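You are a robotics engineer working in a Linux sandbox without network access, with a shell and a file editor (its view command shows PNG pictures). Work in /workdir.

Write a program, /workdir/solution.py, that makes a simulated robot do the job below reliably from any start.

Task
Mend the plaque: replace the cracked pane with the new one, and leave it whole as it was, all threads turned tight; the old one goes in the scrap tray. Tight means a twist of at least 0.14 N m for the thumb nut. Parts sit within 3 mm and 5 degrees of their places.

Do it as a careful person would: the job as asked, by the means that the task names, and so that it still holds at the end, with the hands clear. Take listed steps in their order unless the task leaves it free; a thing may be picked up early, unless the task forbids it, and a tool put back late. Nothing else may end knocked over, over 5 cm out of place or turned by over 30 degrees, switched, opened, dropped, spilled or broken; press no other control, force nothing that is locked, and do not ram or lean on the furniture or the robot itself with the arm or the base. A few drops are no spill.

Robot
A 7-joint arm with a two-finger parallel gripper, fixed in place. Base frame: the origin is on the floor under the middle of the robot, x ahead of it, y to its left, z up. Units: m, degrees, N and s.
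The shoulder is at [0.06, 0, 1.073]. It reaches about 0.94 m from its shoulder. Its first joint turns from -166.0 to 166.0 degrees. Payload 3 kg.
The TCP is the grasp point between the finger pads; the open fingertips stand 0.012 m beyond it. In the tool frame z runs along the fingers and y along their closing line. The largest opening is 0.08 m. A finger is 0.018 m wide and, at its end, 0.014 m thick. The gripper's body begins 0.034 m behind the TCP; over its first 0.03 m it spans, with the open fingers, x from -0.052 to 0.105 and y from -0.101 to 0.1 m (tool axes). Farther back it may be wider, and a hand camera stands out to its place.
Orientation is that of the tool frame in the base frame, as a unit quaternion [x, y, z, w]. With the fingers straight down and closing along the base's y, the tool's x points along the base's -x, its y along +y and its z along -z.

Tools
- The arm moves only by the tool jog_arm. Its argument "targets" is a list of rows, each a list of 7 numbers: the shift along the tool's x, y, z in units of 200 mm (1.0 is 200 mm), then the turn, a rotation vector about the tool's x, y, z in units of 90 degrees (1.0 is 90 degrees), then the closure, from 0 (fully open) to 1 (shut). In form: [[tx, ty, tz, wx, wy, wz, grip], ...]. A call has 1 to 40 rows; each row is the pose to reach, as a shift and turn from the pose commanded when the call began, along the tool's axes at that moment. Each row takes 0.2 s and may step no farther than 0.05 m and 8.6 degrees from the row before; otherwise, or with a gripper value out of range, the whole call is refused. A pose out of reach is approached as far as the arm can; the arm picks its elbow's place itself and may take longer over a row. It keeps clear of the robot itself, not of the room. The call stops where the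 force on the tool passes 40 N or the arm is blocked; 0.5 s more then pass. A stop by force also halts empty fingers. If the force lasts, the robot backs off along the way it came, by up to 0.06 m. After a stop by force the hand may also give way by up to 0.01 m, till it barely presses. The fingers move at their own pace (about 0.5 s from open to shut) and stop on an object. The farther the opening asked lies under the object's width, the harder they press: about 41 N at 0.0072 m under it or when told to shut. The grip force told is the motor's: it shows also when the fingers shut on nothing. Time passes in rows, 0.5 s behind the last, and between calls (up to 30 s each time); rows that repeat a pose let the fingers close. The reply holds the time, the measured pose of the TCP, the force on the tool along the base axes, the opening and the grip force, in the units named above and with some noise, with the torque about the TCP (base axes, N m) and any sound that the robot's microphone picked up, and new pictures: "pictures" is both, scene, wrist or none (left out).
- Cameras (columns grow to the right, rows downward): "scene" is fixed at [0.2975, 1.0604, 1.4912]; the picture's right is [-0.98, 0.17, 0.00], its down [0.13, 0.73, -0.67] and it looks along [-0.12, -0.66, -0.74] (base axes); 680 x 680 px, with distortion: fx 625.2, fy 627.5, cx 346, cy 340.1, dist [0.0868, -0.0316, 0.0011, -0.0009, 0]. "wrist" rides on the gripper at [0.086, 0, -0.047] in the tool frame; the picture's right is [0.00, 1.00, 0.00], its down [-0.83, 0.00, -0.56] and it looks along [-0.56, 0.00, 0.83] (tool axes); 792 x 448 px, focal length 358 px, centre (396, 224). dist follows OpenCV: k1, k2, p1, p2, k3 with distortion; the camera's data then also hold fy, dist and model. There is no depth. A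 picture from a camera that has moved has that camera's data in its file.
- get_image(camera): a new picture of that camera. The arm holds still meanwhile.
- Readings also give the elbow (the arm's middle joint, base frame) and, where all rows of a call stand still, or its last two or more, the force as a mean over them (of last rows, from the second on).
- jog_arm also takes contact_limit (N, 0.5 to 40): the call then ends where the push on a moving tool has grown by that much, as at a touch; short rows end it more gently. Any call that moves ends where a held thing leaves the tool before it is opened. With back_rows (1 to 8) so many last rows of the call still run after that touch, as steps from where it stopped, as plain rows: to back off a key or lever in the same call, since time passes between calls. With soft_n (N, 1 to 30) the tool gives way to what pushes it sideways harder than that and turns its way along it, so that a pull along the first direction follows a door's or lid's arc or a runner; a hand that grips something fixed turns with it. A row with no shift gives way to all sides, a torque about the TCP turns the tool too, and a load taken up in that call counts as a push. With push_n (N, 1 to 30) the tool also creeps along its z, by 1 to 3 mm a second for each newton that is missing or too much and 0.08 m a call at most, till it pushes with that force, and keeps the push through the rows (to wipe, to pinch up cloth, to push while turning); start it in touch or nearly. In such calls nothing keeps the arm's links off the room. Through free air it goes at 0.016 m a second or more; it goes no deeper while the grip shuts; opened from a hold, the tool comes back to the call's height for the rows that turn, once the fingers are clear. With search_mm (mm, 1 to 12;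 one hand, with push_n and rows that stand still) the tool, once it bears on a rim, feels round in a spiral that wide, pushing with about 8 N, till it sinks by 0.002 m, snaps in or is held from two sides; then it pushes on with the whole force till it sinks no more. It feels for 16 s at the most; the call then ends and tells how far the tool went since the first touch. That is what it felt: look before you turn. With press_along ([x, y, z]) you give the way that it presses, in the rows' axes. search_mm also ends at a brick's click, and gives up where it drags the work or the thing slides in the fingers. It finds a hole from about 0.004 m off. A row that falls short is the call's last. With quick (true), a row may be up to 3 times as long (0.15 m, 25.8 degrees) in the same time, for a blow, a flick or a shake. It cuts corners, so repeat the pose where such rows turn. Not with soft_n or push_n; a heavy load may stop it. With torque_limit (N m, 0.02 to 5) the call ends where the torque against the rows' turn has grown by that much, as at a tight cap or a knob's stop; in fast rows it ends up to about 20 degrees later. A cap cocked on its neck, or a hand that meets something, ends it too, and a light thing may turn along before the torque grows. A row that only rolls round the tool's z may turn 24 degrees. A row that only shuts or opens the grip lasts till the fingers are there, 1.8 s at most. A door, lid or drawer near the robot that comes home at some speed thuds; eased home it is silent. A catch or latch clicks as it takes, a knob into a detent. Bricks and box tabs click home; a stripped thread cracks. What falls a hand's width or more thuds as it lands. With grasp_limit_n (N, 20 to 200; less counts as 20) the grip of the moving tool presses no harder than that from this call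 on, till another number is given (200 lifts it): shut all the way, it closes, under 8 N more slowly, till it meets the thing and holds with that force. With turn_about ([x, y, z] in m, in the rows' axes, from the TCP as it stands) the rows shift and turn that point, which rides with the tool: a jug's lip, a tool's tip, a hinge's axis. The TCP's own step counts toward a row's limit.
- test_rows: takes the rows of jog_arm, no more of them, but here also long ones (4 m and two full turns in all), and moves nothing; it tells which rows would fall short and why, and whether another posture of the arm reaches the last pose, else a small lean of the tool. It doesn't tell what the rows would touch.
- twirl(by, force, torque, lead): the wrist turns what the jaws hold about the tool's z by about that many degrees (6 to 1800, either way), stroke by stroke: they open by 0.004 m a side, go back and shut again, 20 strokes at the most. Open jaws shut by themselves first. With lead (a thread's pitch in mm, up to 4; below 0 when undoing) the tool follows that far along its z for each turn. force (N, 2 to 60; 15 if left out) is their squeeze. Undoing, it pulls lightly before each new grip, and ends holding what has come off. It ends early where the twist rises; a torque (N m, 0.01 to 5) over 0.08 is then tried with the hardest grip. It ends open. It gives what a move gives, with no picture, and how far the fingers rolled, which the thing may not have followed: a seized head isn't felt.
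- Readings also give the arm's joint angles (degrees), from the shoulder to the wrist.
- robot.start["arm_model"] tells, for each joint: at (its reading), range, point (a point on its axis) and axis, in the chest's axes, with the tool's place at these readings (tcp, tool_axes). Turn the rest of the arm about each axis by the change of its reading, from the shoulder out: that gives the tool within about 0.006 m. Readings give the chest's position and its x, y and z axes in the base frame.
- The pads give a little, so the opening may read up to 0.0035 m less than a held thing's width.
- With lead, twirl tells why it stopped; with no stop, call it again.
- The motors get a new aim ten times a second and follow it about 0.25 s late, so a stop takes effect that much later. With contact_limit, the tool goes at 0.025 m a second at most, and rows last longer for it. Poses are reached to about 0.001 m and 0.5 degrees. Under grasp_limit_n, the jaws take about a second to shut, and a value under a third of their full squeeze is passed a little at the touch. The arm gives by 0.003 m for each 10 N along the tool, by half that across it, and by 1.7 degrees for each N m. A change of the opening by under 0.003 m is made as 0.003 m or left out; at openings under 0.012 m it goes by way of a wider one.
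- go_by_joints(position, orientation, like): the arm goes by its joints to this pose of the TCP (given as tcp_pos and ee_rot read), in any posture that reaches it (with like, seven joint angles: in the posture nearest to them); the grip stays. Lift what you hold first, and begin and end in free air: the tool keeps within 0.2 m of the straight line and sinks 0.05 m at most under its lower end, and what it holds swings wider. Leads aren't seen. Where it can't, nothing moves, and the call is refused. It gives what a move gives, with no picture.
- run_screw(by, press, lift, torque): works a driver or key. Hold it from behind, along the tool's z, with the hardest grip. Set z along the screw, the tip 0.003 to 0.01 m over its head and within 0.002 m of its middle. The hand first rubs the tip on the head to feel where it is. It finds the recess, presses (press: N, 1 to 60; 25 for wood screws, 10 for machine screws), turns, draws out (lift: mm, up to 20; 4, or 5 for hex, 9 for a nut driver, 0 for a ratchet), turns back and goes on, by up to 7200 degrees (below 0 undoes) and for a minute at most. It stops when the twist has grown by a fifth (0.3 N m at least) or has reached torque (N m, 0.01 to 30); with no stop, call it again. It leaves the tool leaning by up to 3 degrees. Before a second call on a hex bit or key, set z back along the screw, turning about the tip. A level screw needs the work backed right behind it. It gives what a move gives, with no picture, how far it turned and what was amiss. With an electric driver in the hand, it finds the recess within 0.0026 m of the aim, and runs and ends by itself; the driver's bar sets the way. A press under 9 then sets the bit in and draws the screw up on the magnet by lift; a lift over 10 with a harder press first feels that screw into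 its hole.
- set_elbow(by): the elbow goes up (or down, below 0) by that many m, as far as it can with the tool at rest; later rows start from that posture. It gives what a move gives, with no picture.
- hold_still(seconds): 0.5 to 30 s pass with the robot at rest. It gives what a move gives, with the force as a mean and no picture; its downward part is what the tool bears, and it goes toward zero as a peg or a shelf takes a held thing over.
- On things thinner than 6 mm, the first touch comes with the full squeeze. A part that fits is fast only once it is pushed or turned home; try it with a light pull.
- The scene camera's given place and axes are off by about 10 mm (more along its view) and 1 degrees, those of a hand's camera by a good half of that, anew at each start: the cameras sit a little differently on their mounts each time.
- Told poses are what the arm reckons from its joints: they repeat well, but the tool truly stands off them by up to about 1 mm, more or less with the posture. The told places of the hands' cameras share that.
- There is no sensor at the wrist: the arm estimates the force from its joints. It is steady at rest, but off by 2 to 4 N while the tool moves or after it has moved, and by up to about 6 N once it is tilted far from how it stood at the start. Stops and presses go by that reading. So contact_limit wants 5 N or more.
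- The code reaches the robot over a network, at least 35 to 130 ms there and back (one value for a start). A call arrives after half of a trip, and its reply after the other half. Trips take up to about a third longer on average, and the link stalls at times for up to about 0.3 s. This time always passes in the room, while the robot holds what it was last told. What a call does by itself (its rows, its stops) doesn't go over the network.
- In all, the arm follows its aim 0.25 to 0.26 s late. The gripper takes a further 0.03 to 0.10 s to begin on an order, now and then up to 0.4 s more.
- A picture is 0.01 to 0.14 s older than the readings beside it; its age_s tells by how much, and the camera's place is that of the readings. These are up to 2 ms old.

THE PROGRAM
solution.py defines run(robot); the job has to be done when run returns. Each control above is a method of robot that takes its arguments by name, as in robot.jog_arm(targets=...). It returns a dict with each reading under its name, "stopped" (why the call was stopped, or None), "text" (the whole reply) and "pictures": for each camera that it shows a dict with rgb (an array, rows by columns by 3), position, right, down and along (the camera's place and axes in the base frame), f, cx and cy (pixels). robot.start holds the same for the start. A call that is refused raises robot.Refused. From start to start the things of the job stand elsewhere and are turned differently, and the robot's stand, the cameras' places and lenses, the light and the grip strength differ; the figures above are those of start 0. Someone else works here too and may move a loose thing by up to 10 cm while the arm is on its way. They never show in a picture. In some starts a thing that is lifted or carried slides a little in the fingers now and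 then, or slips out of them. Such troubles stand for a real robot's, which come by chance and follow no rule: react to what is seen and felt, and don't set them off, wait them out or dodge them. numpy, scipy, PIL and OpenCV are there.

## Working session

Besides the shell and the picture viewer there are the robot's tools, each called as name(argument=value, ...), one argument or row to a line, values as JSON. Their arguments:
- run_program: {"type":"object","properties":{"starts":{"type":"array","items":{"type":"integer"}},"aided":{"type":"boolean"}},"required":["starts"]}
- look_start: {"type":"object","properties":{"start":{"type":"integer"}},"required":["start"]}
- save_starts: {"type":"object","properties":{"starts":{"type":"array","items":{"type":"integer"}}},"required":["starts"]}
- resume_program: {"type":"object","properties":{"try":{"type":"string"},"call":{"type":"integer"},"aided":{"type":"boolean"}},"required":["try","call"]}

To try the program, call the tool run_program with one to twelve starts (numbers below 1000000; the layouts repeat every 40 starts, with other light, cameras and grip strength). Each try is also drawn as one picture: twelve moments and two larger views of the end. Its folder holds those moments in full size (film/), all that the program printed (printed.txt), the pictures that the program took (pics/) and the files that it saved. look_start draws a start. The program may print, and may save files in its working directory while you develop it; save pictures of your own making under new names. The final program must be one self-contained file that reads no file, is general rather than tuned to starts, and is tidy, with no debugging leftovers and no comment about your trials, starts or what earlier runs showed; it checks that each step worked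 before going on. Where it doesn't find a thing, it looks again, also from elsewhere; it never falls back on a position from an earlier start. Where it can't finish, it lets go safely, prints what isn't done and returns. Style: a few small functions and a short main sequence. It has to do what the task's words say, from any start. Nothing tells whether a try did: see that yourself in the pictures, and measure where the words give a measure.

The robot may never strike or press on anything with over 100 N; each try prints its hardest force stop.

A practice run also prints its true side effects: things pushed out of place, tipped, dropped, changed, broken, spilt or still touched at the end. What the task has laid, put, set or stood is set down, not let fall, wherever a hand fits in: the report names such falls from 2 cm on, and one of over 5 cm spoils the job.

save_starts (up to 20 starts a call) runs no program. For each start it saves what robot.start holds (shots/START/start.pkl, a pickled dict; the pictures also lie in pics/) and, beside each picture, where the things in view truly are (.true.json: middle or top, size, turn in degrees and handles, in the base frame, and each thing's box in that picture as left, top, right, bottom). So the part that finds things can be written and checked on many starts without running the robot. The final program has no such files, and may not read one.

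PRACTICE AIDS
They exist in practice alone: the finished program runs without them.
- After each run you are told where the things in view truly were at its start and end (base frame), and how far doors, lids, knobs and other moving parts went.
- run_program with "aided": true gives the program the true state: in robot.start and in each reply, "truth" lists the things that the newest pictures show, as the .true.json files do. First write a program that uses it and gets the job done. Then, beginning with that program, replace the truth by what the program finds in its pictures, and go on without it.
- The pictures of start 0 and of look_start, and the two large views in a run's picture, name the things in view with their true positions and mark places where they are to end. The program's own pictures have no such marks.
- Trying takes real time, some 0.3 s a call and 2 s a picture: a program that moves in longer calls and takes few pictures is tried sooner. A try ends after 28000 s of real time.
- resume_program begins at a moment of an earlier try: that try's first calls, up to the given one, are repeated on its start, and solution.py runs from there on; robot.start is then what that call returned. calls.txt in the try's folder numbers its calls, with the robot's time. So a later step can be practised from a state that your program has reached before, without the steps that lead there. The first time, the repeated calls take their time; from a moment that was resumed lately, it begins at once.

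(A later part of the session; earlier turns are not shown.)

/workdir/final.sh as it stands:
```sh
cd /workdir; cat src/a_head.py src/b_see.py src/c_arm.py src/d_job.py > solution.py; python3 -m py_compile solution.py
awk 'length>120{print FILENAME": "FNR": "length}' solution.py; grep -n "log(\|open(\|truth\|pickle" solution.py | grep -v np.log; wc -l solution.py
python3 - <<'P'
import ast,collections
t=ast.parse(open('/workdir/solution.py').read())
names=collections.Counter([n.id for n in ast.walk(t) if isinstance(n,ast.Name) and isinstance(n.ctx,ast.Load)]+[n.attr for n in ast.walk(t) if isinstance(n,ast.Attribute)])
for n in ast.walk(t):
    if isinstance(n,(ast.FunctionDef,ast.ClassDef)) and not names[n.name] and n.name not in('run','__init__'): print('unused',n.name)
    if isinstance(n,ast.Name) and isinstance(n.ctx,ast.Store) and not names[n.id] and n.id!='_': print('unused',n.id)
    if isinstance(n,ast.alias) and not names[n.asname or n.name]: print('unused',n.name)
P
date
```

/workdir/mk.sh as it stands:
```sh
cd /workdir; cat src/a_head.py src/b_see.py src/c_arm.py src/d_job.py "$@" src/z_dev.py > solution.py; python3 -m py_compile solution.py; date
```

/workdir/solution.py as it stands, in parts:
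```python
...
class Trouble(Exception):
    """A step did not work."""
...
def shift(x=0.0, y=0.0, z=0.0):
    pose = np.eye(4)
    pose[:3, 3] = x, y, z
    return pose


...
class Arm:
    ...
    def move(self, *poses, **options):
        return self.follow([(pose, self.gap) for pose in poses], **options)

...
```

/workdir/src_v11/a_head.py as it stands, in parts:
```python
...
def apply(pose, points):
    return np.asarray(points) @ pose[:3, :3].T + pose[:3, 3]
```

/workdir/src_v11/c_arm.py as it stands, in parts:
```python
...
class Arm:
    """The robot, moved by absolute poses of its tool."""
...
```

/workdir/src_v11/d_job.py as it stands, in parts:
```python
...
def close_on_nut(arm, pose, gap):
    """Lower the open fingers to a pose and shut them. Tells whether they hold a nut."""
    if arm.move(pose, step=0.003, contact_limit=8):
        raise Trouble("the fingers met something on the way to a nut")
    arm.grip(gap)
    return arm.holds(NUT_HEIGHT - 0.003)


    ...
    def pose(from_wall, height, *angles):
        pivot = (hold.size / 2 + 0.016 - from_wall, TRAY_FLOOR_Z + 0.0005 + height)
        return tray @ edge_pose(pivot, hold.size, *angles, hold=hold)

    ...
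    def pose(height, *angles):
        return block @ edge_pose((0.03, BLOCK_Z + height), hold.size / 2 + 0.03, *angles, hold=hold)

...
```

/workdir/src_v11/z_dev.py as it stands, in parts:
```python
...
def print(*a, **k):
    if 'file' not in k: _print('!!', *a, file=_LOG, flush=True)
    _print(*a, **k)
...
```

run_program(
  starts=[5020,5021,5022,5023,5024,5025,5026,5027,5028,5029,5030,5031],
)

```text
start 5020: the program ran to its end; ended at 942 s after 297 calls; force stops 0; side effects: none; picture: runs/097_start5020/film.png
truly, at the start (base frame, m): new pane middle [0.191, 0.672, 0.752], turned -45.0 degrees; thumb nut middle [0.249, 0.515, 0.765], turned -45.0 degrees; thumb nut middle [0.317, 0.447, 0.765], turned -45.0 degrees; thumb nut middle [0.381, 0.579, 0.765], turned -45.0 degrees; cracked pane middle [0.332, 0.53, 0.756], turned -45.0 degrees; scrap top [0.502, 0.361, 0.724], turned -45.0 degrees
truly, at the end (base frame, m): new pane middle [0.333, 0.531, 0.756], turned -46.0 degrees; thumb nut middle [0.249, 0.516, 0.765], turned -45.0 degrees; thumb nut middle [0.316, 0.447, 0.765], turned -17.0 degrees; thumb nut middle [0.382, 0.579, 0.765], turned -19.0 degrees; cracked pane middle [0.517, 0.377, 0.726], turned -45.0 degrees; scrap top [0.506, 0.365, 0.724], turned -45.0 degrees; arched plaque middle [0.333, 0.531, 0.742], turned -46.0 degrees; scrap tray middle [0.506, 0.365, 0.733], turned -45.0 degrees; large picture frame middle [0.64, 0.64, 0.727], turned 138.0 degrees; grey frame glass middle [0.64, 0.64, 0.727], turned 138.0 degrees; spotted backing board middle [0.64, 0.64, 0.724], turned 138.0 degrees; silver pickup picture middle [0.418, 0.876, 0.72], its own corners [[0.257, 0.869, 0.72], [0.383, 0.72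, 0.72], [0.578, 0.884, 0.72], [0.452, 1.033, 0.72]], 100% lying open; purple brochure page middle [0.44, 0.882, 0.72], its own corners [[0.401, 0.71, 0.72], [0.615, 0.906, 0.72], [0.479, 1.054, 0.72], [0.266, 0.858, 0.721]], 100% lying open; black pickup picture middle [0.451, 0.886, 0.721], its own corners [[0.421, 0.707, 0.72], [0.631, 0.917, 0.72], [0.482, 1.065, 0.72], [0.272, 0.855, 0.721]], 100% lying open
The plaque is mended.

start 5021: the program ran to its end; ended at 965 s after 296 calls; force stops 0; side effects: none; picture: runs/097_start5021/film.png
truly, at the start (base frame, m): new pane middle [0.155, 0.778, 0.752], turned -45.0 degrees; thumb nut middle [0.213, 0.621, 0.765], turned -45.0 degrees; thumb nut middle [0.281, 0.553, 0.765], turned -45.0 degrees; thumb nut middle [0.346, 0.685, 0.765], turned -45.0 degrees; cracked pane middle [0.297, 0.636, 0.756], turned -45.0 degrees; scrap top [0.467, 0.467, 0.724], turned -45.0 degrees; brass hanger middle [0.634, 0.231, 0.735], turned -45.0 degrees; wall bumper middle [0.651, 0.282, 0.735], turned -45.0 degrees; wall bumper middle [0.685, 0.248, 0.735], turned -45.0 degrees; wall bumper middle [0.685, 0.316, 0.735], turned -45.0 degrees; scrap tray middle [0.467, 0.467, 0.733], turned -45.0 degrees; wall bumper middle [0.719, 0.282, 0.735], turned -45.0 degrees
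truly, at the end (base frame, m): new pane middle [0.296, 0.637, 0.756], turned -45.0 degrees; thumb nut middle [0.213, 0.621, 0.765], turned -49.0 degrees; thumb nut middle [0.281, 0.553, 0.765], turned -23.0 degrees; thumb nut middle [0.345, 0.685, 0.765], turned -24.0 degrees; cracked pane middle [0.481, 0.483, 0.726], turned -45.0 degrees; scrap top [0.47, 0.47, 0.724], turned -45.0 degrees; arched plaque middle [0.296, 0.636, 0.742], turned -45.0 degrees; scrap tray middle [0.47, 0.47, 0.733], turned -45.0 degrees; large picture frame middle [0.604, 0.746, 0.727], turned 138.0 degrees; grey frame glass middle [0.604, 0.746, 0.727], turned 138.0 degrees; spotted backing board middle [0.604, 0.746, 0.724], turned 138.0 degrees; silver pickup picture middle [0.382, 0.982, 0.72], its own corners [[0.222, 0.975, 0.72], [0.347, 0.826, 0.72], [0.542, 0.99, 0.72], [0.417, 1.139, 0.72]], 100% lying open; purple brochure page middle [0.405, 0.988, 0.72], its own corners [[0.366, 0.816, 0.72], [0.579, 1.012, 0.72], [0.444, 1.16, 0.72], [0.23, 0.964, 0.721]], 100% lying open; black pickup picture middle [0.416, 0.992, 0.721], its own corners [[0.385, 0.813, 0.72], [0.595, 1.023, 0.72], [0.447, 1.171, 0.72], [0.237, 0.961, 0.721]], 100% lying open
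The plaque is mended.

start 5022: the program ran to its end; ended at 903 s after 284 calls; force stops 0; side effects: none; picture: runs/097_start5022/film.png
truly, at the start (base frame, m): new pane middle [0.332, 0.672, 0.752], turned -45.0 degrees; thumb nut middle [0.39, 0.515, 0.765], turned -45.0 degrees; thumb nut middle [0.458, 0.447, 0.765], turned -45.0 degrees; thumb nut middle [0.522, 0.579, 0.765], turned -45.0 degrees; cracked pane middle [0.473, 0.53, 0.756], turned -45.0 degrees; scrap top [0.643, 0.361, 0.724], turned -45.0 degrees
truly, at the end (base frame, m): new pane middle [0.474, 0.531, 0.756], turned -46.0 degrees; thumb nut middle [0.39, 0.516, 0.765], turned -52.0 degrees; thumb nut middle [0.457, 0.447, 0.765], turned -10.0 degrees; thumb nut middle [0.523, 0.579, 0.765], turned -15.0 degrees; cracked pane middle [0.66, 0.375, 0.726], turned -44.0 degrees; scrap top [0.646, 0.364, 0.724], turned -45.0 degrees; arched plaque middle [0.474, 0.53, 0.742], turned -46.0 degrees; scrap tray middle [0.646, 0.364, 0.733], turned -45.0 degrees; large picture frame middle [0.781, 0.64, 0.727], turned 138.0 degrees; grey frame glass middle [0.781, 0.64, 0.727], turned 138.0 degrees; spotted backing board middle [0.781, 0.64, 0.724], turned 138.0 degrees; silver pickup picture middle [0.559, 0.876, 0.72], its own corners [[0.399, 0.869, 0.72], [0.524, 0.72, 0.72], [0.719, 0.884, 0.72], [0.594, 1.033, 0.72]], 100% lying open; purple brochure page middle [0.582, 0.882, 0.72], its own corners [[0.542, 0.71, 0.72], [0.756, 0.906, 0.72], [0.621, 1.054, 0.72], [0.407, 0.858, 0.721]], 100% lying open; black pickup picture middle [0.593, 0.886, 0.721], its own corners [[0.562, 0.707, 0.72], [0.772, 0.917, 0.72], [0.624, 1.065, 0.72], [0.414, 0.855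, 0.721]], 100% lying open
The plaque is mended.

start 5023: the program ran to its end; ended at 928 s after 284 calls; force stops 0; side effects: none; picture: runs/097_start5023/film.png
truly, at the start (base frame, m): new pane middle [0.261, 0.672, 0.752], turned -45.0 degrees; thumb nut middle [0.319, 0.515, 0.765], turned -45.0 degrees; thumb nut middle [0.387, 0.447, 0.765], turned -45.0 degrees; thumb nut middle [0.452, 0.579, 0.765], turned -45.0 degrees; cracked pane middle [0.403, 0.53, 0.756], turned -45.0 degrees; scrap top [0.573, 0.361, 0.724], turned -45.0 degrees; brass hanger middle [0.74, 0.125, 0.735], turned -45.0 degrees; wall bumper middle [0.757, 0.176, 0.735], turned -45.0 degrees; wall bumper middle [0.791, 0.142, 0.735], turned -45.0 degrees; scrap tray middle [0.573, 0.361, 0.733], turned -45.0 degrees; wall bumper middle [0.791, 0.21, 0.735], turned -45.0 degrees
truly, at the end (base frame, m): new pane middle [0.404, 0.53, 0.756], turned -45.0 degrees; thumb nut middle [0.32, 0.516, 0.765], turned -48.0 degrees; thumb nut middle [0.387, 0.447, 0.765], turned -10.0 degrees; thumb nut middle [0.453, 0.579, 0.765], turned -21.0 degrees; cracked pane middle [0.591, 0.376, 0.726], turned -45.0 degrees; scrap top [0.577, 0.366, 0.724], turned -45.0 degrees; arched plaque middle [0.404, 0.531, 0.742], turned -46.0 degrees; scrap tray middle [0.577, 0.366, 0.733], turned -45.0 degrees; large picture frame middle [0.71, 0.64, 0.727], turned 138.0 degrees; grey frame glass middle [0.71, 0.64, 0.727], turned 138.0 degrees; spotted backing board middle [0.71, 0.64, 0.724], turned 138.0 degrees; silver pickup picture middle [0.488, 0.876, 0.72], its own corners [[0.328, 0.869, 0.72], [0.453, 0.72, 0.72], [0.649, 0.884, 0.72], [0.523, 1.033, 0.72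]], 100% lying open; purple brochure page middle [0.511, 0.882, 0.72], its own corners [[0.472, 0.71, 0.72], [0.685, 0.906, 0.72], [0.55, 1.054, 0.72], [0.336, 0.858, 0.721]], 100% lying open; black pickup picture middle [0.522, 0.886, 0.721], its own corners [[0.492, 0.707, 0.72], [0.701, 0.917, 0.72], [0.553, 1.065, 0.72], [0.343, 0.855, 0.721]], 100% lying open
The plaque is mended.

start 5024: the program ran to its end; ended at 1192 s after 404 calls; force stops 0; side effects: none; picture: runs/097_start5024/film.png
truly, at the start (base frame, m): new pane middle [0.297, 0.778, 0.752], turned -45.0 degrees; thumb nut middle [0.355, 0.621, 0.765], turned -45.0 degrees; thumb nut middle [0.423, 0.553, 0.765], turned -45.0 degrees; thumb nut middle [0.487, 0.685, 0.765], turned -45.0 degrees; cracked pane middle [0.438, 0.636, 0.756], turned -45.0 degrees; scrap top [0.608, 0.467, 0.724], turned -45.0 degrees; scrap tray middle [0.608, 0.467, 0.733], turned -45.0 degrees
truly, at the end (base frame, m): new pane middle [0.439, 0.636, 0.756], turned -46.0 degrees; thumb nut middle [0.355, 0.622, 0.765], turned -49.0 degrees; thumb nut middle [0.422, 0.553, 0.765], turned -25.0 degrees; thumb nut middle [0.488, 0.685, 0.765], turned -4.0 degrees; cracked pane middle [0.623, 0.482, 0.726], turned -45.0 degrees; scrap top [0.61, 0.47, 0.724], turned -45.0 degrees; arched plaque middle [0.439, 0.637, 0.742], turned -46.0 degrees; scrap tray middle [0.61, 0.47, 0.733], turned -45.0 degrees; large picture frame middle [0.746, 0.746, 0.727], turned 138.0 degrees; grey frame glass middle [0.746, 0.746, 0.727], turned 138.0 degrees; spotted backing board middle [0.746, 0.746, 0.724], turned 138.0 degrees; silver pickup picture middle [0.524, 0.982, 0.72], its own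 corners [[0.363, 0.975, 0.72], [0.489, 0.826, 0.72], [0.684, 0.99, 0.72], [0.559, 1.139, 0.72]], 100% lying open; purple brochure page middle [0.546, 0.988, 0.72], its own corners [[0.507, 0.816, 0.72], [0.721, 1.012, 0.72], [0.585, 1.16, 0.72], [0.372, 0.964, 0.721]], 100% lying open; black pickup picture middle [0.558, 0.992, 0.721], its own corners [[0.527, 0.813, 0.72], [0.737, 1.023, 0.72], [0.588, 1.172, 0.72], [0.378, 0.961, 0.721]], 100% lying open
remove_nut: the fingers met something on the way to a nut
remove_nut: the fingers met something on the way to a nut
fit_new_pane: stopped in row 9: the held thing left the tool; the commanded pose is now the measured one
The plaque is mended.

start 5025: the program ran to its end; ended at 943 s after 297 calls; force stops 0; side effects: none; picture: runs/097_start5025/film.png
truly, at the start (base frame, m): new pane middle [0.226, 0.778, 0.752], turned -45.0 degrees; thumb nut middle [0.284, 0.621, 0.765], turned -45.0 degrees; thumb nut middle [0.352, 0.553, 0.765], turned -45.0 degrees; thumb nut middle [0.416, 0.685, 0.765], turned -45.0 degrees; cracked pane middle [0.367, 0.636, 0.756], turned -45.0 degrees; scrap top [0.537, 0.467, 0.724], turned -45.0 degrees; arched plaque middle [0.367, 0.637, 0.742], turned -45.0 degrees
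truly, at the end (base frame, m): new pane middle [0.368, 0.636, 0.756], turned -46.0 degrees; thumb nut middle [0.284, 0.622, 0.765], turned -44.0 degrees; thumb nut middle [0.351, 0.553, 0.765], turned -22.0 degrees; thumb nut middle [0.417, 0.685, 0.765], turned -22.0 degrees; cracked pane middle [0.554, 0.483, 0.726], turned -45.0 degrees; scrap top [0.542, 0.471, 0.724], turned -45.0 degrees; arched plaque middle [0.368, 0.637, 0.742], turned -46.0 degrees; scrap tray middle [0.542, 0.471, 0.733], turned -45.0 degrees; large picture frame middle [0.675, 0.746, 0.727], turned 138.0 degrees; grey frame glass middle [0.675, 0.746, 0.727], turned 138.0 degrees; spotted backing board middle [0.675, 0.746, 0.724], turned 138.0 degrees; silver pickup picture middle [0.453, 0.982, 0.72], its own corners [[0.293, 0.975, 0.72], [0.418, 0.826, 0.72], [0.613, 0.99, 0.72], [0.488, 1.139, 0.72]], 100% lying open; purple brochure page middle [0.475, 0.988, 0.72], its own corners [[0.436, 0.816, 0.72], [0.65, 1.012, 0.72], [0.515, 1.16, 0.72], [0.301, 0.964, 0.721]], 100% lying open; black pickup picture middle [0.487, 0.992, 0.721], its own corners [[0.456, 0.813, 0.72], [0.666, 1.023, 0.72], [0.517, 1.172, 0.72], [0.308, 0.961, 0.721]], 100% lying open
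The plaque is mended.

start 5026: the program ran to its end; ended at 954 s after 284 calls; force stops 0; side effects: none; picture: runs/097_start5026/film.png
truly, at the start (base frame, m): new pane middle [0.332, 0.742, 0.752], turned -45.0 degrees; thumb nut middle [0.39, 0.585, 0.765], turned -45.0 degrees; thumb nut middle [0.458, 0.518, 0.765], turned -45.0 degrees; thumb nut middle [0.523, 0.65, 0.765], turned -45.0 degrees; cracked pane middle [0.474, 0.601, 0.756], turned -45.0 degrees; scrap top [0.643, 0.431, 0.724], turned -45.0 degrees; brass hanger middle [0.811, 0.196, 0.735], turned -45.0 degrees; wall bumper middle [0.828, 0.247, 0.735], turned -45.0 degrees
truly, at the end (base frame, m): new pane middle [0.474, 0.601, 0.756], turned -46.0 degrees; thumb nut middle [0.39, 0.586, 0.765], turned -49.0 degrees; thumb nut middle [0.457, 0.518, 0.765], turned -6.0 degrees; thumb nut middle [0.523, 0.649, 0.765], turned -24.0 degrees; cracked pane middle [0.659, 0.446, 0.726], turned -45.0 degrees; scrap top [0.647, 0.435, 0.724], turned -45.0 degrees; arched plaque middle [0.474, 0.601, 0.742], turned -46.0 degrees; scrap tray middle [0.647, 0.435, 0.733], turned -45.0 degrees; large picture frame middle [0.781, 0.711, 0.727], turned 138.0 degrees; grey frame glass middle [0.781, 0.711, 0.727], turned 138.0 degrees; spotted backing board middle [0.781, 0.711, 0.724], turned 138.0 degrees; silver pickup picture middle [0.559, 0.947, 0.72], its own corners [[0.399, 0.94, 0.72], [0.524, 0.79, 0.72], [0.72, 0.954, 0.72], [0.594, 1.103, 0.72]], 100% lying open; purple brochure page middle [0.582, 0.952, 0.72], its own corners [[0.543, 0.781, 0.72], [0.756, 0.977, 0.72], [0.621, 1.124, 0.72], [0.407, 0.928, 0.721]], 100% lying open; black pickup picture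 middle [0.593, 0.957, 0.721], its own corners [[0.562, 0.777, 0.72], [0.773, 0.987, 0.72], [0.624, 1.136, 0.72], [0.414, 0.926, 0.721]], 100% lying open
The plaque is mended.

start 5027: the program ran to its end; ended at 969 s after 317 calls; force stops 0; side effects: none; picture: runs/097_start5027/film.png
truly, at the start (base frame, m): new pane middle [0.191, 0.742, 0.752], turned -45.0 degrees; thumb nut middle [0.249, 0.586, 0.765], turned -45.0 degrees; thumb nut middle [0.317, 0.518, 0.765], turned -45.0 degrees; thumb nut middle [0.381, 0.65, 0.765], turned -45.0 degrees; cracked pane middle [0.332, 0.601, 0.756], turned -45.0 degrees; scrap top [0.502, 0.432, 0.724], turned -45.0 degrees
truly, at the end (base frame, m): new pane middle [0.333, 0.601, 0.756], turned -46.0 degrees; thumb nut middle [0.249, 0.586, 0.765], turned -47.0 degrees; thumb nut middle [0.316, 0.518, 0.765], turned -26.0 degrees; thumb nut middle [0.382, 0.649, 0.765], turned -22.0 degrees; cracked pane middle [0.517, 0.447, 0.726], turned -45.0 degrees; scrap top [0.505, 0.435, 0.724], turned -45.0 degrees; arched plaque middle [0.332, 0.601, 0.742], turned -46.0 degrees; scrap tray middle [0.505, 0.435, 0.733], turned -45.0 degrees; large picture frame middle [0.64, 0.711, 0.727], turned 138.0 degrees; grey frame glass middle [0.64, 0.711, 0.727], turned 138.0 degrees; spotted backing board middle [0.64, 0.711, 0.724], turned 138.0 degrees; silver pickup picture middle [0.418, 0.947, 0.72], its own corners [[0.257, 0.94, 0.72], [0.383, 0.79, 0.72], [0.578, 0.954, 0.72], [0.452, 1.104, 0.72]], 100% lying open; purple brochure page middle [0.44, 0.953, 0.72], its own corners [[0.401, 0.781, 0.72], [0.615, 0.977, 0.72], [0.479, 1.124, 0.72], [0.266, 0.928, 0.721]], 100% lying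 open; black pickup picture middle [0.451, 0.957, 0.721], its own corners [[0.421, 0.778, 0.72], [0.631, 0.988, 0.72], [0.482, 1.136, 0.72], [0.272, 0.926, 0.721]], 100% lying open
scrap_old_pane: the pane is not in the fingers
The plaque is mended.

start 5028: the program ran to its end; ended at 940 s after 284 calls; force stops 0; side effects: none; picture: runs/097_start5028/film.png
truly, at the start (base frame, m): new pane middle [0.262, 0.742, 0.752], turned -45.0 degrees; thumb nut middle [0.32, 0.585, 0.765], turned -45.0 degrees; thumb nut middle [0.387, 0.518, 0.765], turned -45.0 degrees; thumb nut middle [0.452, 0.65, 0.765], turned -45.0 degrees; cracked pane middle [0.403, 0.601, 0.756], turned -45.0 degrees; scrap top [0.573, 0.431, 0.724], turned -45.0 degrees; scrap tray middle [0.573, 0.431, 0.733], turned -45.0 degrees; arched plaque middle [0.403, 0.601, 0.742], turned -45.0 degrees
truly, at the end (base frame, m): new pane middle [0.403, 0.6, 0.756], turned -46.0 degrees; thumb nut middle [0.32, 0.587, 0.765], turned -56.0 degrees; thumb nut middle [0.387, 0.518, 0.765], turned -17.0 degrees; thumb nut middle [0.453, 0.649, 0.765], turned -53.0 degrees; cracked pane middle [0.591, 0.446, 0.726], turned -45.0 degrees; scrap top [0.578, 0.436, 0.724], turned -45.0 degrees; arched plaque middle [0.404, 0.601, 0.742], turned -46.0 degrees; scrap tray middle [0.578, 0.436, 0.733], turned -45.0 degrees; large picture frame middle [0.711, 0.711, 0.727], turned 138.0 degrees; grey frame glass middle [0.711, 0.711, 0.727], turned 138.0 degrees; spotted backing board middle [0.711, 0.711, 0.724], turned 138.0 degrees; silver pickup picture middle [0.489, 0.947, 0.72], its own corners [[0.328, 0.94, 0.72], [0.454, 0.79, 0.72], [0.649, 0.954, 0.72], [0.524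, 1.103, 0.72]], 100% lying open; purple brochure page middle [0.511, 0.952, 0.72], its own corners [[0.472, 0.781, 0.72], [0.686, 0.977, 0.72], [0.551, 1.124, 0.72], [0.337, 0.928, 0.721]], 100% lying open; black pickup picture middle [0.523, 0.957, 0.721], its own corners [[0.492, 0.777, 0.72], [0.702, 0.987, 0.72], [0.553, 1.136, 0.72], [0.343, 0.926, 0.721]], 100% lying open
The plaque is mended.

start 5029: the program ran to its end; ended at 918 s after 284 calls; force stops 0; side effects: none; picture: runs/097_start5029/film.png
truly, at the start (base frame, m): new pane middle [0.191, 0.672, 0.752], turned -45.0 degrees; thumb nut middle [0.249, 0.515, 0.765], turned -45.0 degrees; thumb nut middle [0.317, 0.447, 0.765], turned -45.0 degrees; thumb nut middle [0.381, 0.579, 0.765], turned -45.0 degrees; cracked pane middle [0.332, 0.53, 0.756], turned -45.0 degrees; scrap top [0.502, 0.361, 0.724], turned -45.0 degrees
truly, at the end (base frame, m): new pane middle [0.333, 0.53, 0.756], turned -46.0 degrees; thumb nut middle [0.249, 0.516, 0.765], turned -49.0 degrees; thumb nut middle [0.316, 0.447, 0.765], turned -21.0 degrees; thumb nut middle [0.382, 0.579, 0.765], turned -20.0 degrees; cracked pane middle [0.518, 0.376, 0.726], turned -45.0 degrees; scrap top [0.505, 0.365, 0.724], turned -45.0 degrees; arched plaque middle [0.333, 0.531, 0.742], turned -46.0 degrees; scrap tray middle [0.505, 0.365, 0.733], turned -45.0 degrees; large picture frame middle [0.64, 0.64, 0.727], turned 138.0 degrees; grey frame glass middle [0.64, 0.64, 0.727], turned 138.0 degrees; spotted backing board middle [0.64, 0.64, 0.724], turned 138.0 degrees; silver pickup picture middle [0.418, 0.876, 0.72], its own corners [[0.257, 0.869, 0.72], [0.383, 0.72, 0.72],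 [0.578, 0.884, 0.72], [0.452, 1.033, 0.72]], 100% lying open; purple brochure page middle [0.44, 0.882, 0.72], its own corners [[0.401, 0.71, 0.72], [0.615, 0.906, 0.72], [0.479, 1.054, 0.72], [0.266, 0.858, 0.721]], 100% lying open; black pickup picture middle [0.451, 0.886, 0.721], its own corners [[0.421, 0.707, 0.72], [0.631, 0.917, 0.72], [0.482, 1.065, 0.72], [0.272, 0.855, 0.721]], 100% lying open
The plaque is mended.

start 5030: the program ran to its end; ended at 916 s after 284 calls; force stops 0; side effects: none; picture: runs/097_start5030/film.png
truly, at the start (base frame, m): new pane middle [0.155, 0.778, 0.752], turned -45.0 degrees; thumb nut middle [0.214, 0.621, 0.765], turned -45.0 degrees; thumb nut middle [0.281, 0.553, 0.765], turned -45.0 degrees; thumb nut middle [0.346, 0.685, 0.765], turned -45.0 degrees; cracked pane middle [0.297, 0.636, 0.756], turned -45.0 degrees; scrap top [0.467, 0.467, 0.724], turned -45.0 degrees; arched plaque middle [0.297, 0.636, 0.742], turned -45.0 degrees; scrap tray middle [0.467, 0.467, 0.733], turned -45.0 degrees
truly, at the end (base frame, m): new pane middle [0.297, 0.636, 0.756], turned -46.0 degrees; thumb nut middle [0.214, 0.622, 0.765], turned -53.0 degrees; thumb nut middle [0.281, 0.553, 0.765], turned -32.0 degrees; thumb nut middle [0.347, 0.684, 0.765], turned -27.0 degrees; cracked pane middle [0.48, 0.483, 0.726], turned -45.0 degrees; scrap top [0.469, 0.47, 0.724], turned -45.0 degrees; arched plaque middle [0.297, 0.636, 0.742], turned -46.0 degrees; scrap tray middle [0.469, 0.47, 0.733], turned -45.0 degrees; large picture frame middle [0.605, 0.746, 0.727], turned 138.0 degrees; grey frame glass middle [0.605, 0.746, 0.727], turned 138.0 degrees; spotted backing board middle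 [0.605, 0.746, 0.724], turned 138.0 degrees; silver pickup picture middle [0.383, 0.982, 0.72], its own corners [[0.222, 0.975, 0.72], [0.348, 0.826, 0.72], [0.543, 0.989, 0.72], [0.418, 1.139, 0.72]], 100% lying open; purple brochure page middle [0.405, 0.988, 0.72], its own corners [[0.366, 0.816, 0.72], [0.58, 1.012, 0.72], [0.445, 1.16, 0.72], [0.231, 0.964, 0.721]], 100% lying open; black pickup picture middle [0.416, 0.992, 0.721], its own corners [[0.386, 0.813, 0.72], [0.596, 1.023, 0.72], [0.447, 1.171, 0.72], [0.237, 0.961, 0.721]], 100% lying open
The plaque is mended.

start 5031: the program ran to its end; ended at 929 s after 284 calls; force stops 0; side effects: none; picture: runs/097_start5031/film.png
truly, at the start (base frame, m): new pane middle [0.332, 0.672, 0.752], turned -45.0 degrees; thumb nut middle [0.39, 0.515, 0.765], turned -45.0 degrees; thumb nut middle [0.458, 0.447, 0.765], turned -45.0 degrees; thumb nut middle [0.522, 0.579, 0.765], turned -45.0 degrees; cracked pane middle [0.473, 0.53, 0.756], turned -45.0 degrees; scrap top [0.643, 0.361, 0.724], turned -45.0 degrees; scrap tray middle [0.643, 0.361, 0.733], turned -45.0 degrees; arched plaque middle [0.474, 0.531, 0.742], turned -45.0 degrees
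truly, at the end (base frame, m): new pane middle [0.474, 0.53, 0.756], turned -45.0 degrees; thumb nut middle [0.391, 0.516, 0.765], turned -59.0 degrees; thumb nut middle [0.458, 0.447, 0.765], turned -9.0 degrees; thumb nut middle [0.524, 0.579, 0.765], turned -10.0 degrees; cracked pane middle [0.659, 0.376, 0.726], turned -45.0 degrees; scrap top [0.647, 0.364, 0.724], turned -45.0 degrees; arched plaque middle [0.474, 0.531, 0.742], turned -46.0 degrees; scrap tray middle [0.647, 0.364, 0.733], turned -45.0 degrees; large picture frame middle [0.781, 0.64, 0.727], turned 138.0 degrees; grey frame glass middle [0.781, 0.64, 0.727], turned 138.0 degrees; spotted backing board middle [0.781, 0.64, 0.724], turned 138.0 degrees; silver pickup picture middle [0.559, 0.876, 0.72], its own corners [[0.399, 0.869, 0.72], [0.524, 0.72, 0.72], [0.719, 0.884, 0.72], [0.594, 1.033, 0.72]], 100% lying open; purple brochure page middle [0.582, 0.882, 0.72], its own corners [[0.542, 0.71, 0.72], [0.756, 0.906, 0.72], [0.621, 1.054, 0.72], [0.407, 0.858, 0.721]], 100% lying open; black pickup picture middle [0.593, 0.886, 0.721], its own corners [[0.562, 0.707, 0.72], [0.772, 0.917, 0.72], [0.624, 1.065, 0.72], [0.414, 0.855, 0.721]], 100% lying open
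The plaque is mended.
```

View /workdir/runs/097_start5024/film.png

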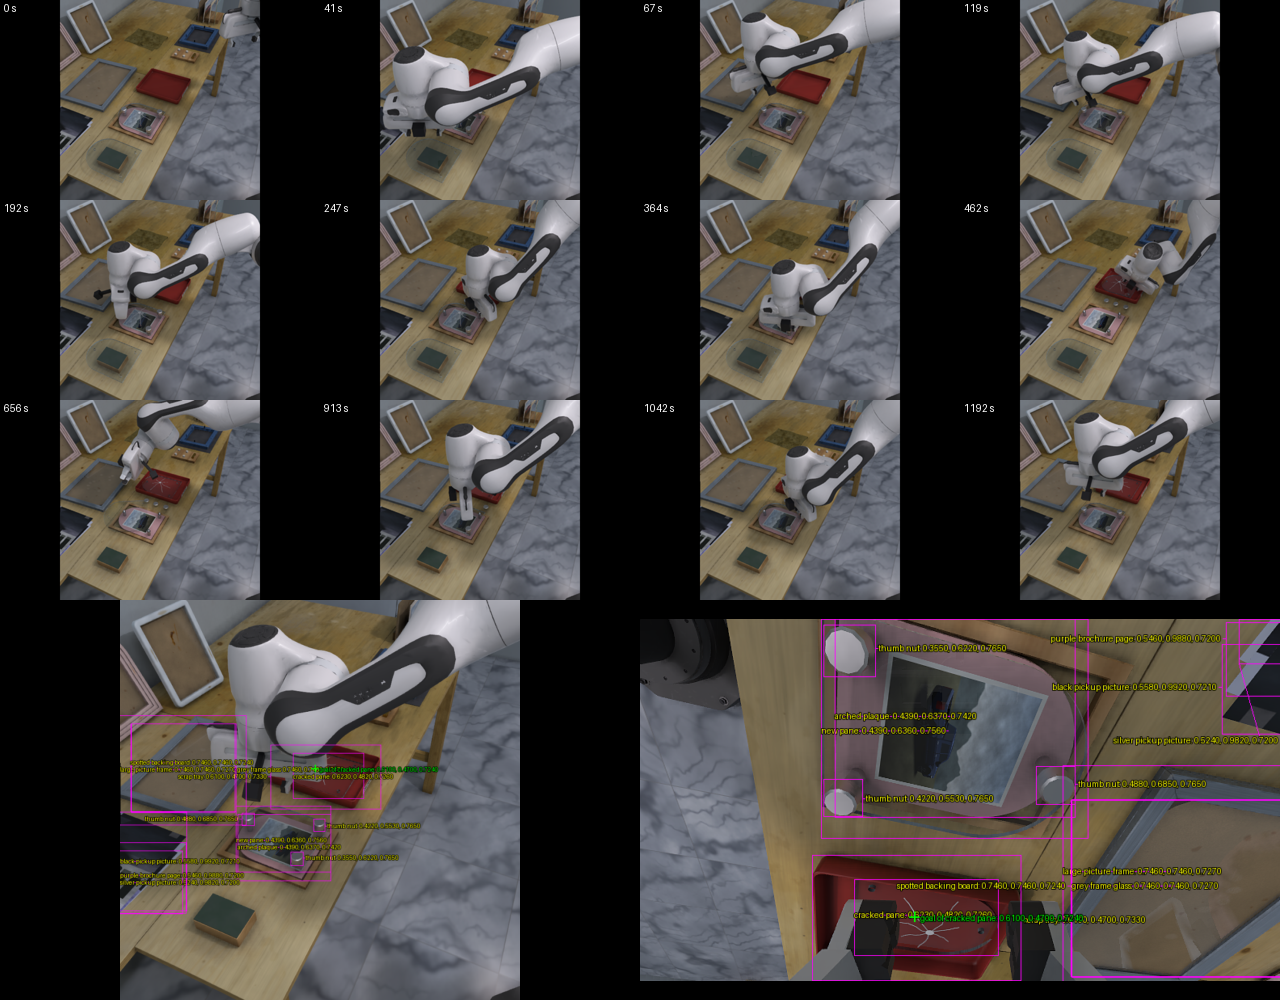

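```bash
cd /workdir && sed -n 1,110p runs/097_start5024/calls.txt | awk '{printf "%s:%s:%s ", $1, $2, substr($4,1,3)}'; echo; ls runs/097_start5024/pics | grep png | sed 's/_.*//' | sort -n | head -50 | tr '\n' ' '
```

```text
1:0.1:get 2:4.8:go_ 3:4.8:get 4:9.3:go_ 5:9.4:get 6:12.2:go_ 7:12.3:get 8:13.5:go_ 9:13.6:get 10:16.4:go_ 11:16.5:get 12:19.3:go_ 13:19.4:get 14:26.9:go_ 15:27.0:get 16:32.0:go_ 17:32.0:get 18:35.3:go_ 19:35.4:get 20:41.1:go_ 21:41.2:get 22:44.3:go_ 23:44.4:get 24:47.2:go_ 25:47.3:get 26:50.2:go_ 27:50.2:get 28:53.1:go_ 29:53.1:get 30:55.8:go_ 31:57.3:jog 32:61.5:jog 33:62.6:hol 34:63.5:jog 35:65.1:jog 36:66.9:jog 37:68.7:go_ 38:68.8:get 39:71.7:go_ 40:71.7:get 41:74.6:go_ 42:74.6:get 43:77.5:go_ 44:77.6:get 45:87.4:go_ 46:88.4:jog 47:92.6:jog 48:93.7:hol 49:94.6:jog 50:96.4:jog 51:98.1:jog 52:100.0:go_ 53:100.0:get 54:102.9:go_ 55:103.0:get 56:105.8:go_ 57:105.9:get 58:108.8:go_ 59:108.8:get 60:118.5:go_ 61:119.5:jog 62:123.4:jog 63:124.6:jog 64:134.0:jog 65:144.3:jog 66:154.4:jog 67:164.6:jog 68:174.5:jog 69:183.1:jog 70:192.4:twi 71:196.7:jog 72:200.3:jog 73:201.8:jog 74:202.9:jog 75:204.9:jog 76:208.0:go_ 77:208.0:get 78:210.9:go_ 79:210.9:get 80:213.8:go_ 81:213.8:get 82:216.7:go_ 83:216.8:get 84:219.4:go_ 85:220.3:jog 86:224.3:jog 87:225.9:jog 88:236.1:jog 89:247.3:jog 90:258.2:jog 91:269.0:jog 92:279.7:jog 93:287.6:jog 94:297.2:twi 95:302.3:jog 96:306.2:jog 97:307.5:jog 98:308.6:jog 99:310.6:jog 100:313.9:go_ 101:314.0:get 102:316.8:go_ 103:316.9:get 104:319.7:go_ 105:319.8:get 106:322.7:go_ 107:322.7:get 108:325.3:go_ 109:326.2:jog 110:330.2:jog 
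000 000 001 003 006 008 010 013 015 018 021 023 026 028 031 033 036 047 049 052 054 066 068 071 073 099 101 104 106 129 131 133 136 158 160 162 164 176 185 187 189 191 193 196 198 200 202 204 206 208 
```

```bash
cd /workdir && cat > dev/e30.py <<'E'
def run(robot):
    arm = Arm(robot); s = robot.start
    tips = apply(arm.pose, [[x, y, 0.012] for x in (-.009, .009) for y in (-.032, .032)])
    print('tcp height', round((arm.pose[2, 3] - .72) * 1e3, 1), 'lean', np.degrees(np.arccos(-arm.pose[2, 2])).round(1), 'lowest fingertip corner over the pane, mm', round((tips[:, 2].min() - .758) * 1e3, 1), s['contact_force'], s['stopped'])
E
./mk.sh dev/e30.py
```

```text
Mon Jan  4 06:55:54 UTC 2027
```

resume_program(
  try="097_start5024",
  call=32,
)

```text
start 5024: the program ran to its end; ended at 62 s after 0 calls; force stops 0; side effects: rg cracked is still touched; picture: runs/098_start5024/film.png
truly, at the start (base frame, m): new pane middle [0.297, 0.778, 0.752], turned -45.0 degrees; thumb nut middle [0.355, 0.621, 0.765], turned -45.0 degrees; thumb nut middle [0.423, 0.553, 0.765], turned -45.0 degrees; thumb nut middle [0.487, 0.685, 0.765], turned -45.0 degrees; cracked pane middle [0.438, 0.636, 0.756], turned -45.0 degrees; scrap top [0.608, 0.467, 0.724], turned -45.0 degrees; scrap tray middle [0.608, 0.467, 0.733], turned -45.0 degrees
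truly, at the end (base frame, m): new pane middle [0.297, 0.778, 0.752], turned -45.0 degrees; thumb nut middle [0.355, 0.621, 0.765], turned -45.0 degrees; thumb nut middle [0.423, 0.553, 0.765], turned -45.0 degrees; thumb nut middle [0.487, 0.685, 0.765], turned -45.0 degrees; cracked pane middle [0.438, 0.636, 0.756], turned -45.0 degrees; arched plaque middle [0.438, 0.637, 0.742], turned -45.0 degrees; scrap tray middle [0.608, 0.467, 0.733], turned -45.0 degrees; large picture frame middle [0.746, 0.746, 0.727], turned 138.0 degrees; grey frame glass middle [0.746, 0.746, 0.727], turned 138.0 degrees; spotted backing board middle [0.746, 0.746, 0.724], turned 138.0 degrees; silver pickup picture middle [0.524, 0.982, 0.72], its own corners [[0.363, 0.975, 0.72], [0.489, 0.826, 0.72], [0.684, 0.99, 0.72], [0.559, 1.139, 0.72]], 100% lying open; purple brochure page middle [0.546, 0.988, 0.72], its own corners [[0.507, 0.816, 0.72], [0.721, 1.012, 0.72], [0.585, 1.16, 0.72], [0.372, 0.964, 0.721]], 100% lying open; black pickup picture middle [0.558, 0.992, 0.721], its own corners [[0.527, 0.813, 0.72], [0.737, 1.023, 0.72], [0.588, 1.172, 0.72], [0.378, 0.961, 0.721]], 100% lying open
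tcp height 54.7 lean 4.1 lowest fingertip corner over the pane, mm 2.6 [0.4, 0.6, 1.3] stopped in row 17: the force on the tool changed by as much as was asked; the commanded pose now lies on the row's line, as far along as the tool got
```

```bash
cd /workdir && python3 - <<'E'
p='src/d_job.py'; s=open(p).read()
a='''    if arm.move(pose, step=0.003, contact_limit=8):
        raise Trouble("the fingers met something on the way to a nut")'''
assert s.count(a)==1
s=s.replace(a,'''    dip = 0.03 * np.linalg.norm(pose[:2, 2])  # of the lower fingertip, in a hand that leans
    if arm.move(shift(z=dip) @ pose, step=0.003, contact_limit=8):
        raise Trouble("the fingers met something on the way to a nut")''')
open(p,'w').write(s)
E
sh final.sh; cp -r src src_v12; cp solution.py solution_v12.py; diff solution_v11.py solution.py
```

```text
1085 solution.py
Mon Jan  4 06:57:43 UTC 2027
636c636,637
<     if arm.move(pose, step=0.003, contact_limit=8):
---
>     dip = 0.03 * np.linalg.norm(pose[:2, 2])  # of the lower fingertip, in a hand that leans
>     if arm.move(shift(z=dip) @ pose, step=0.003, contact_limit=8):
```

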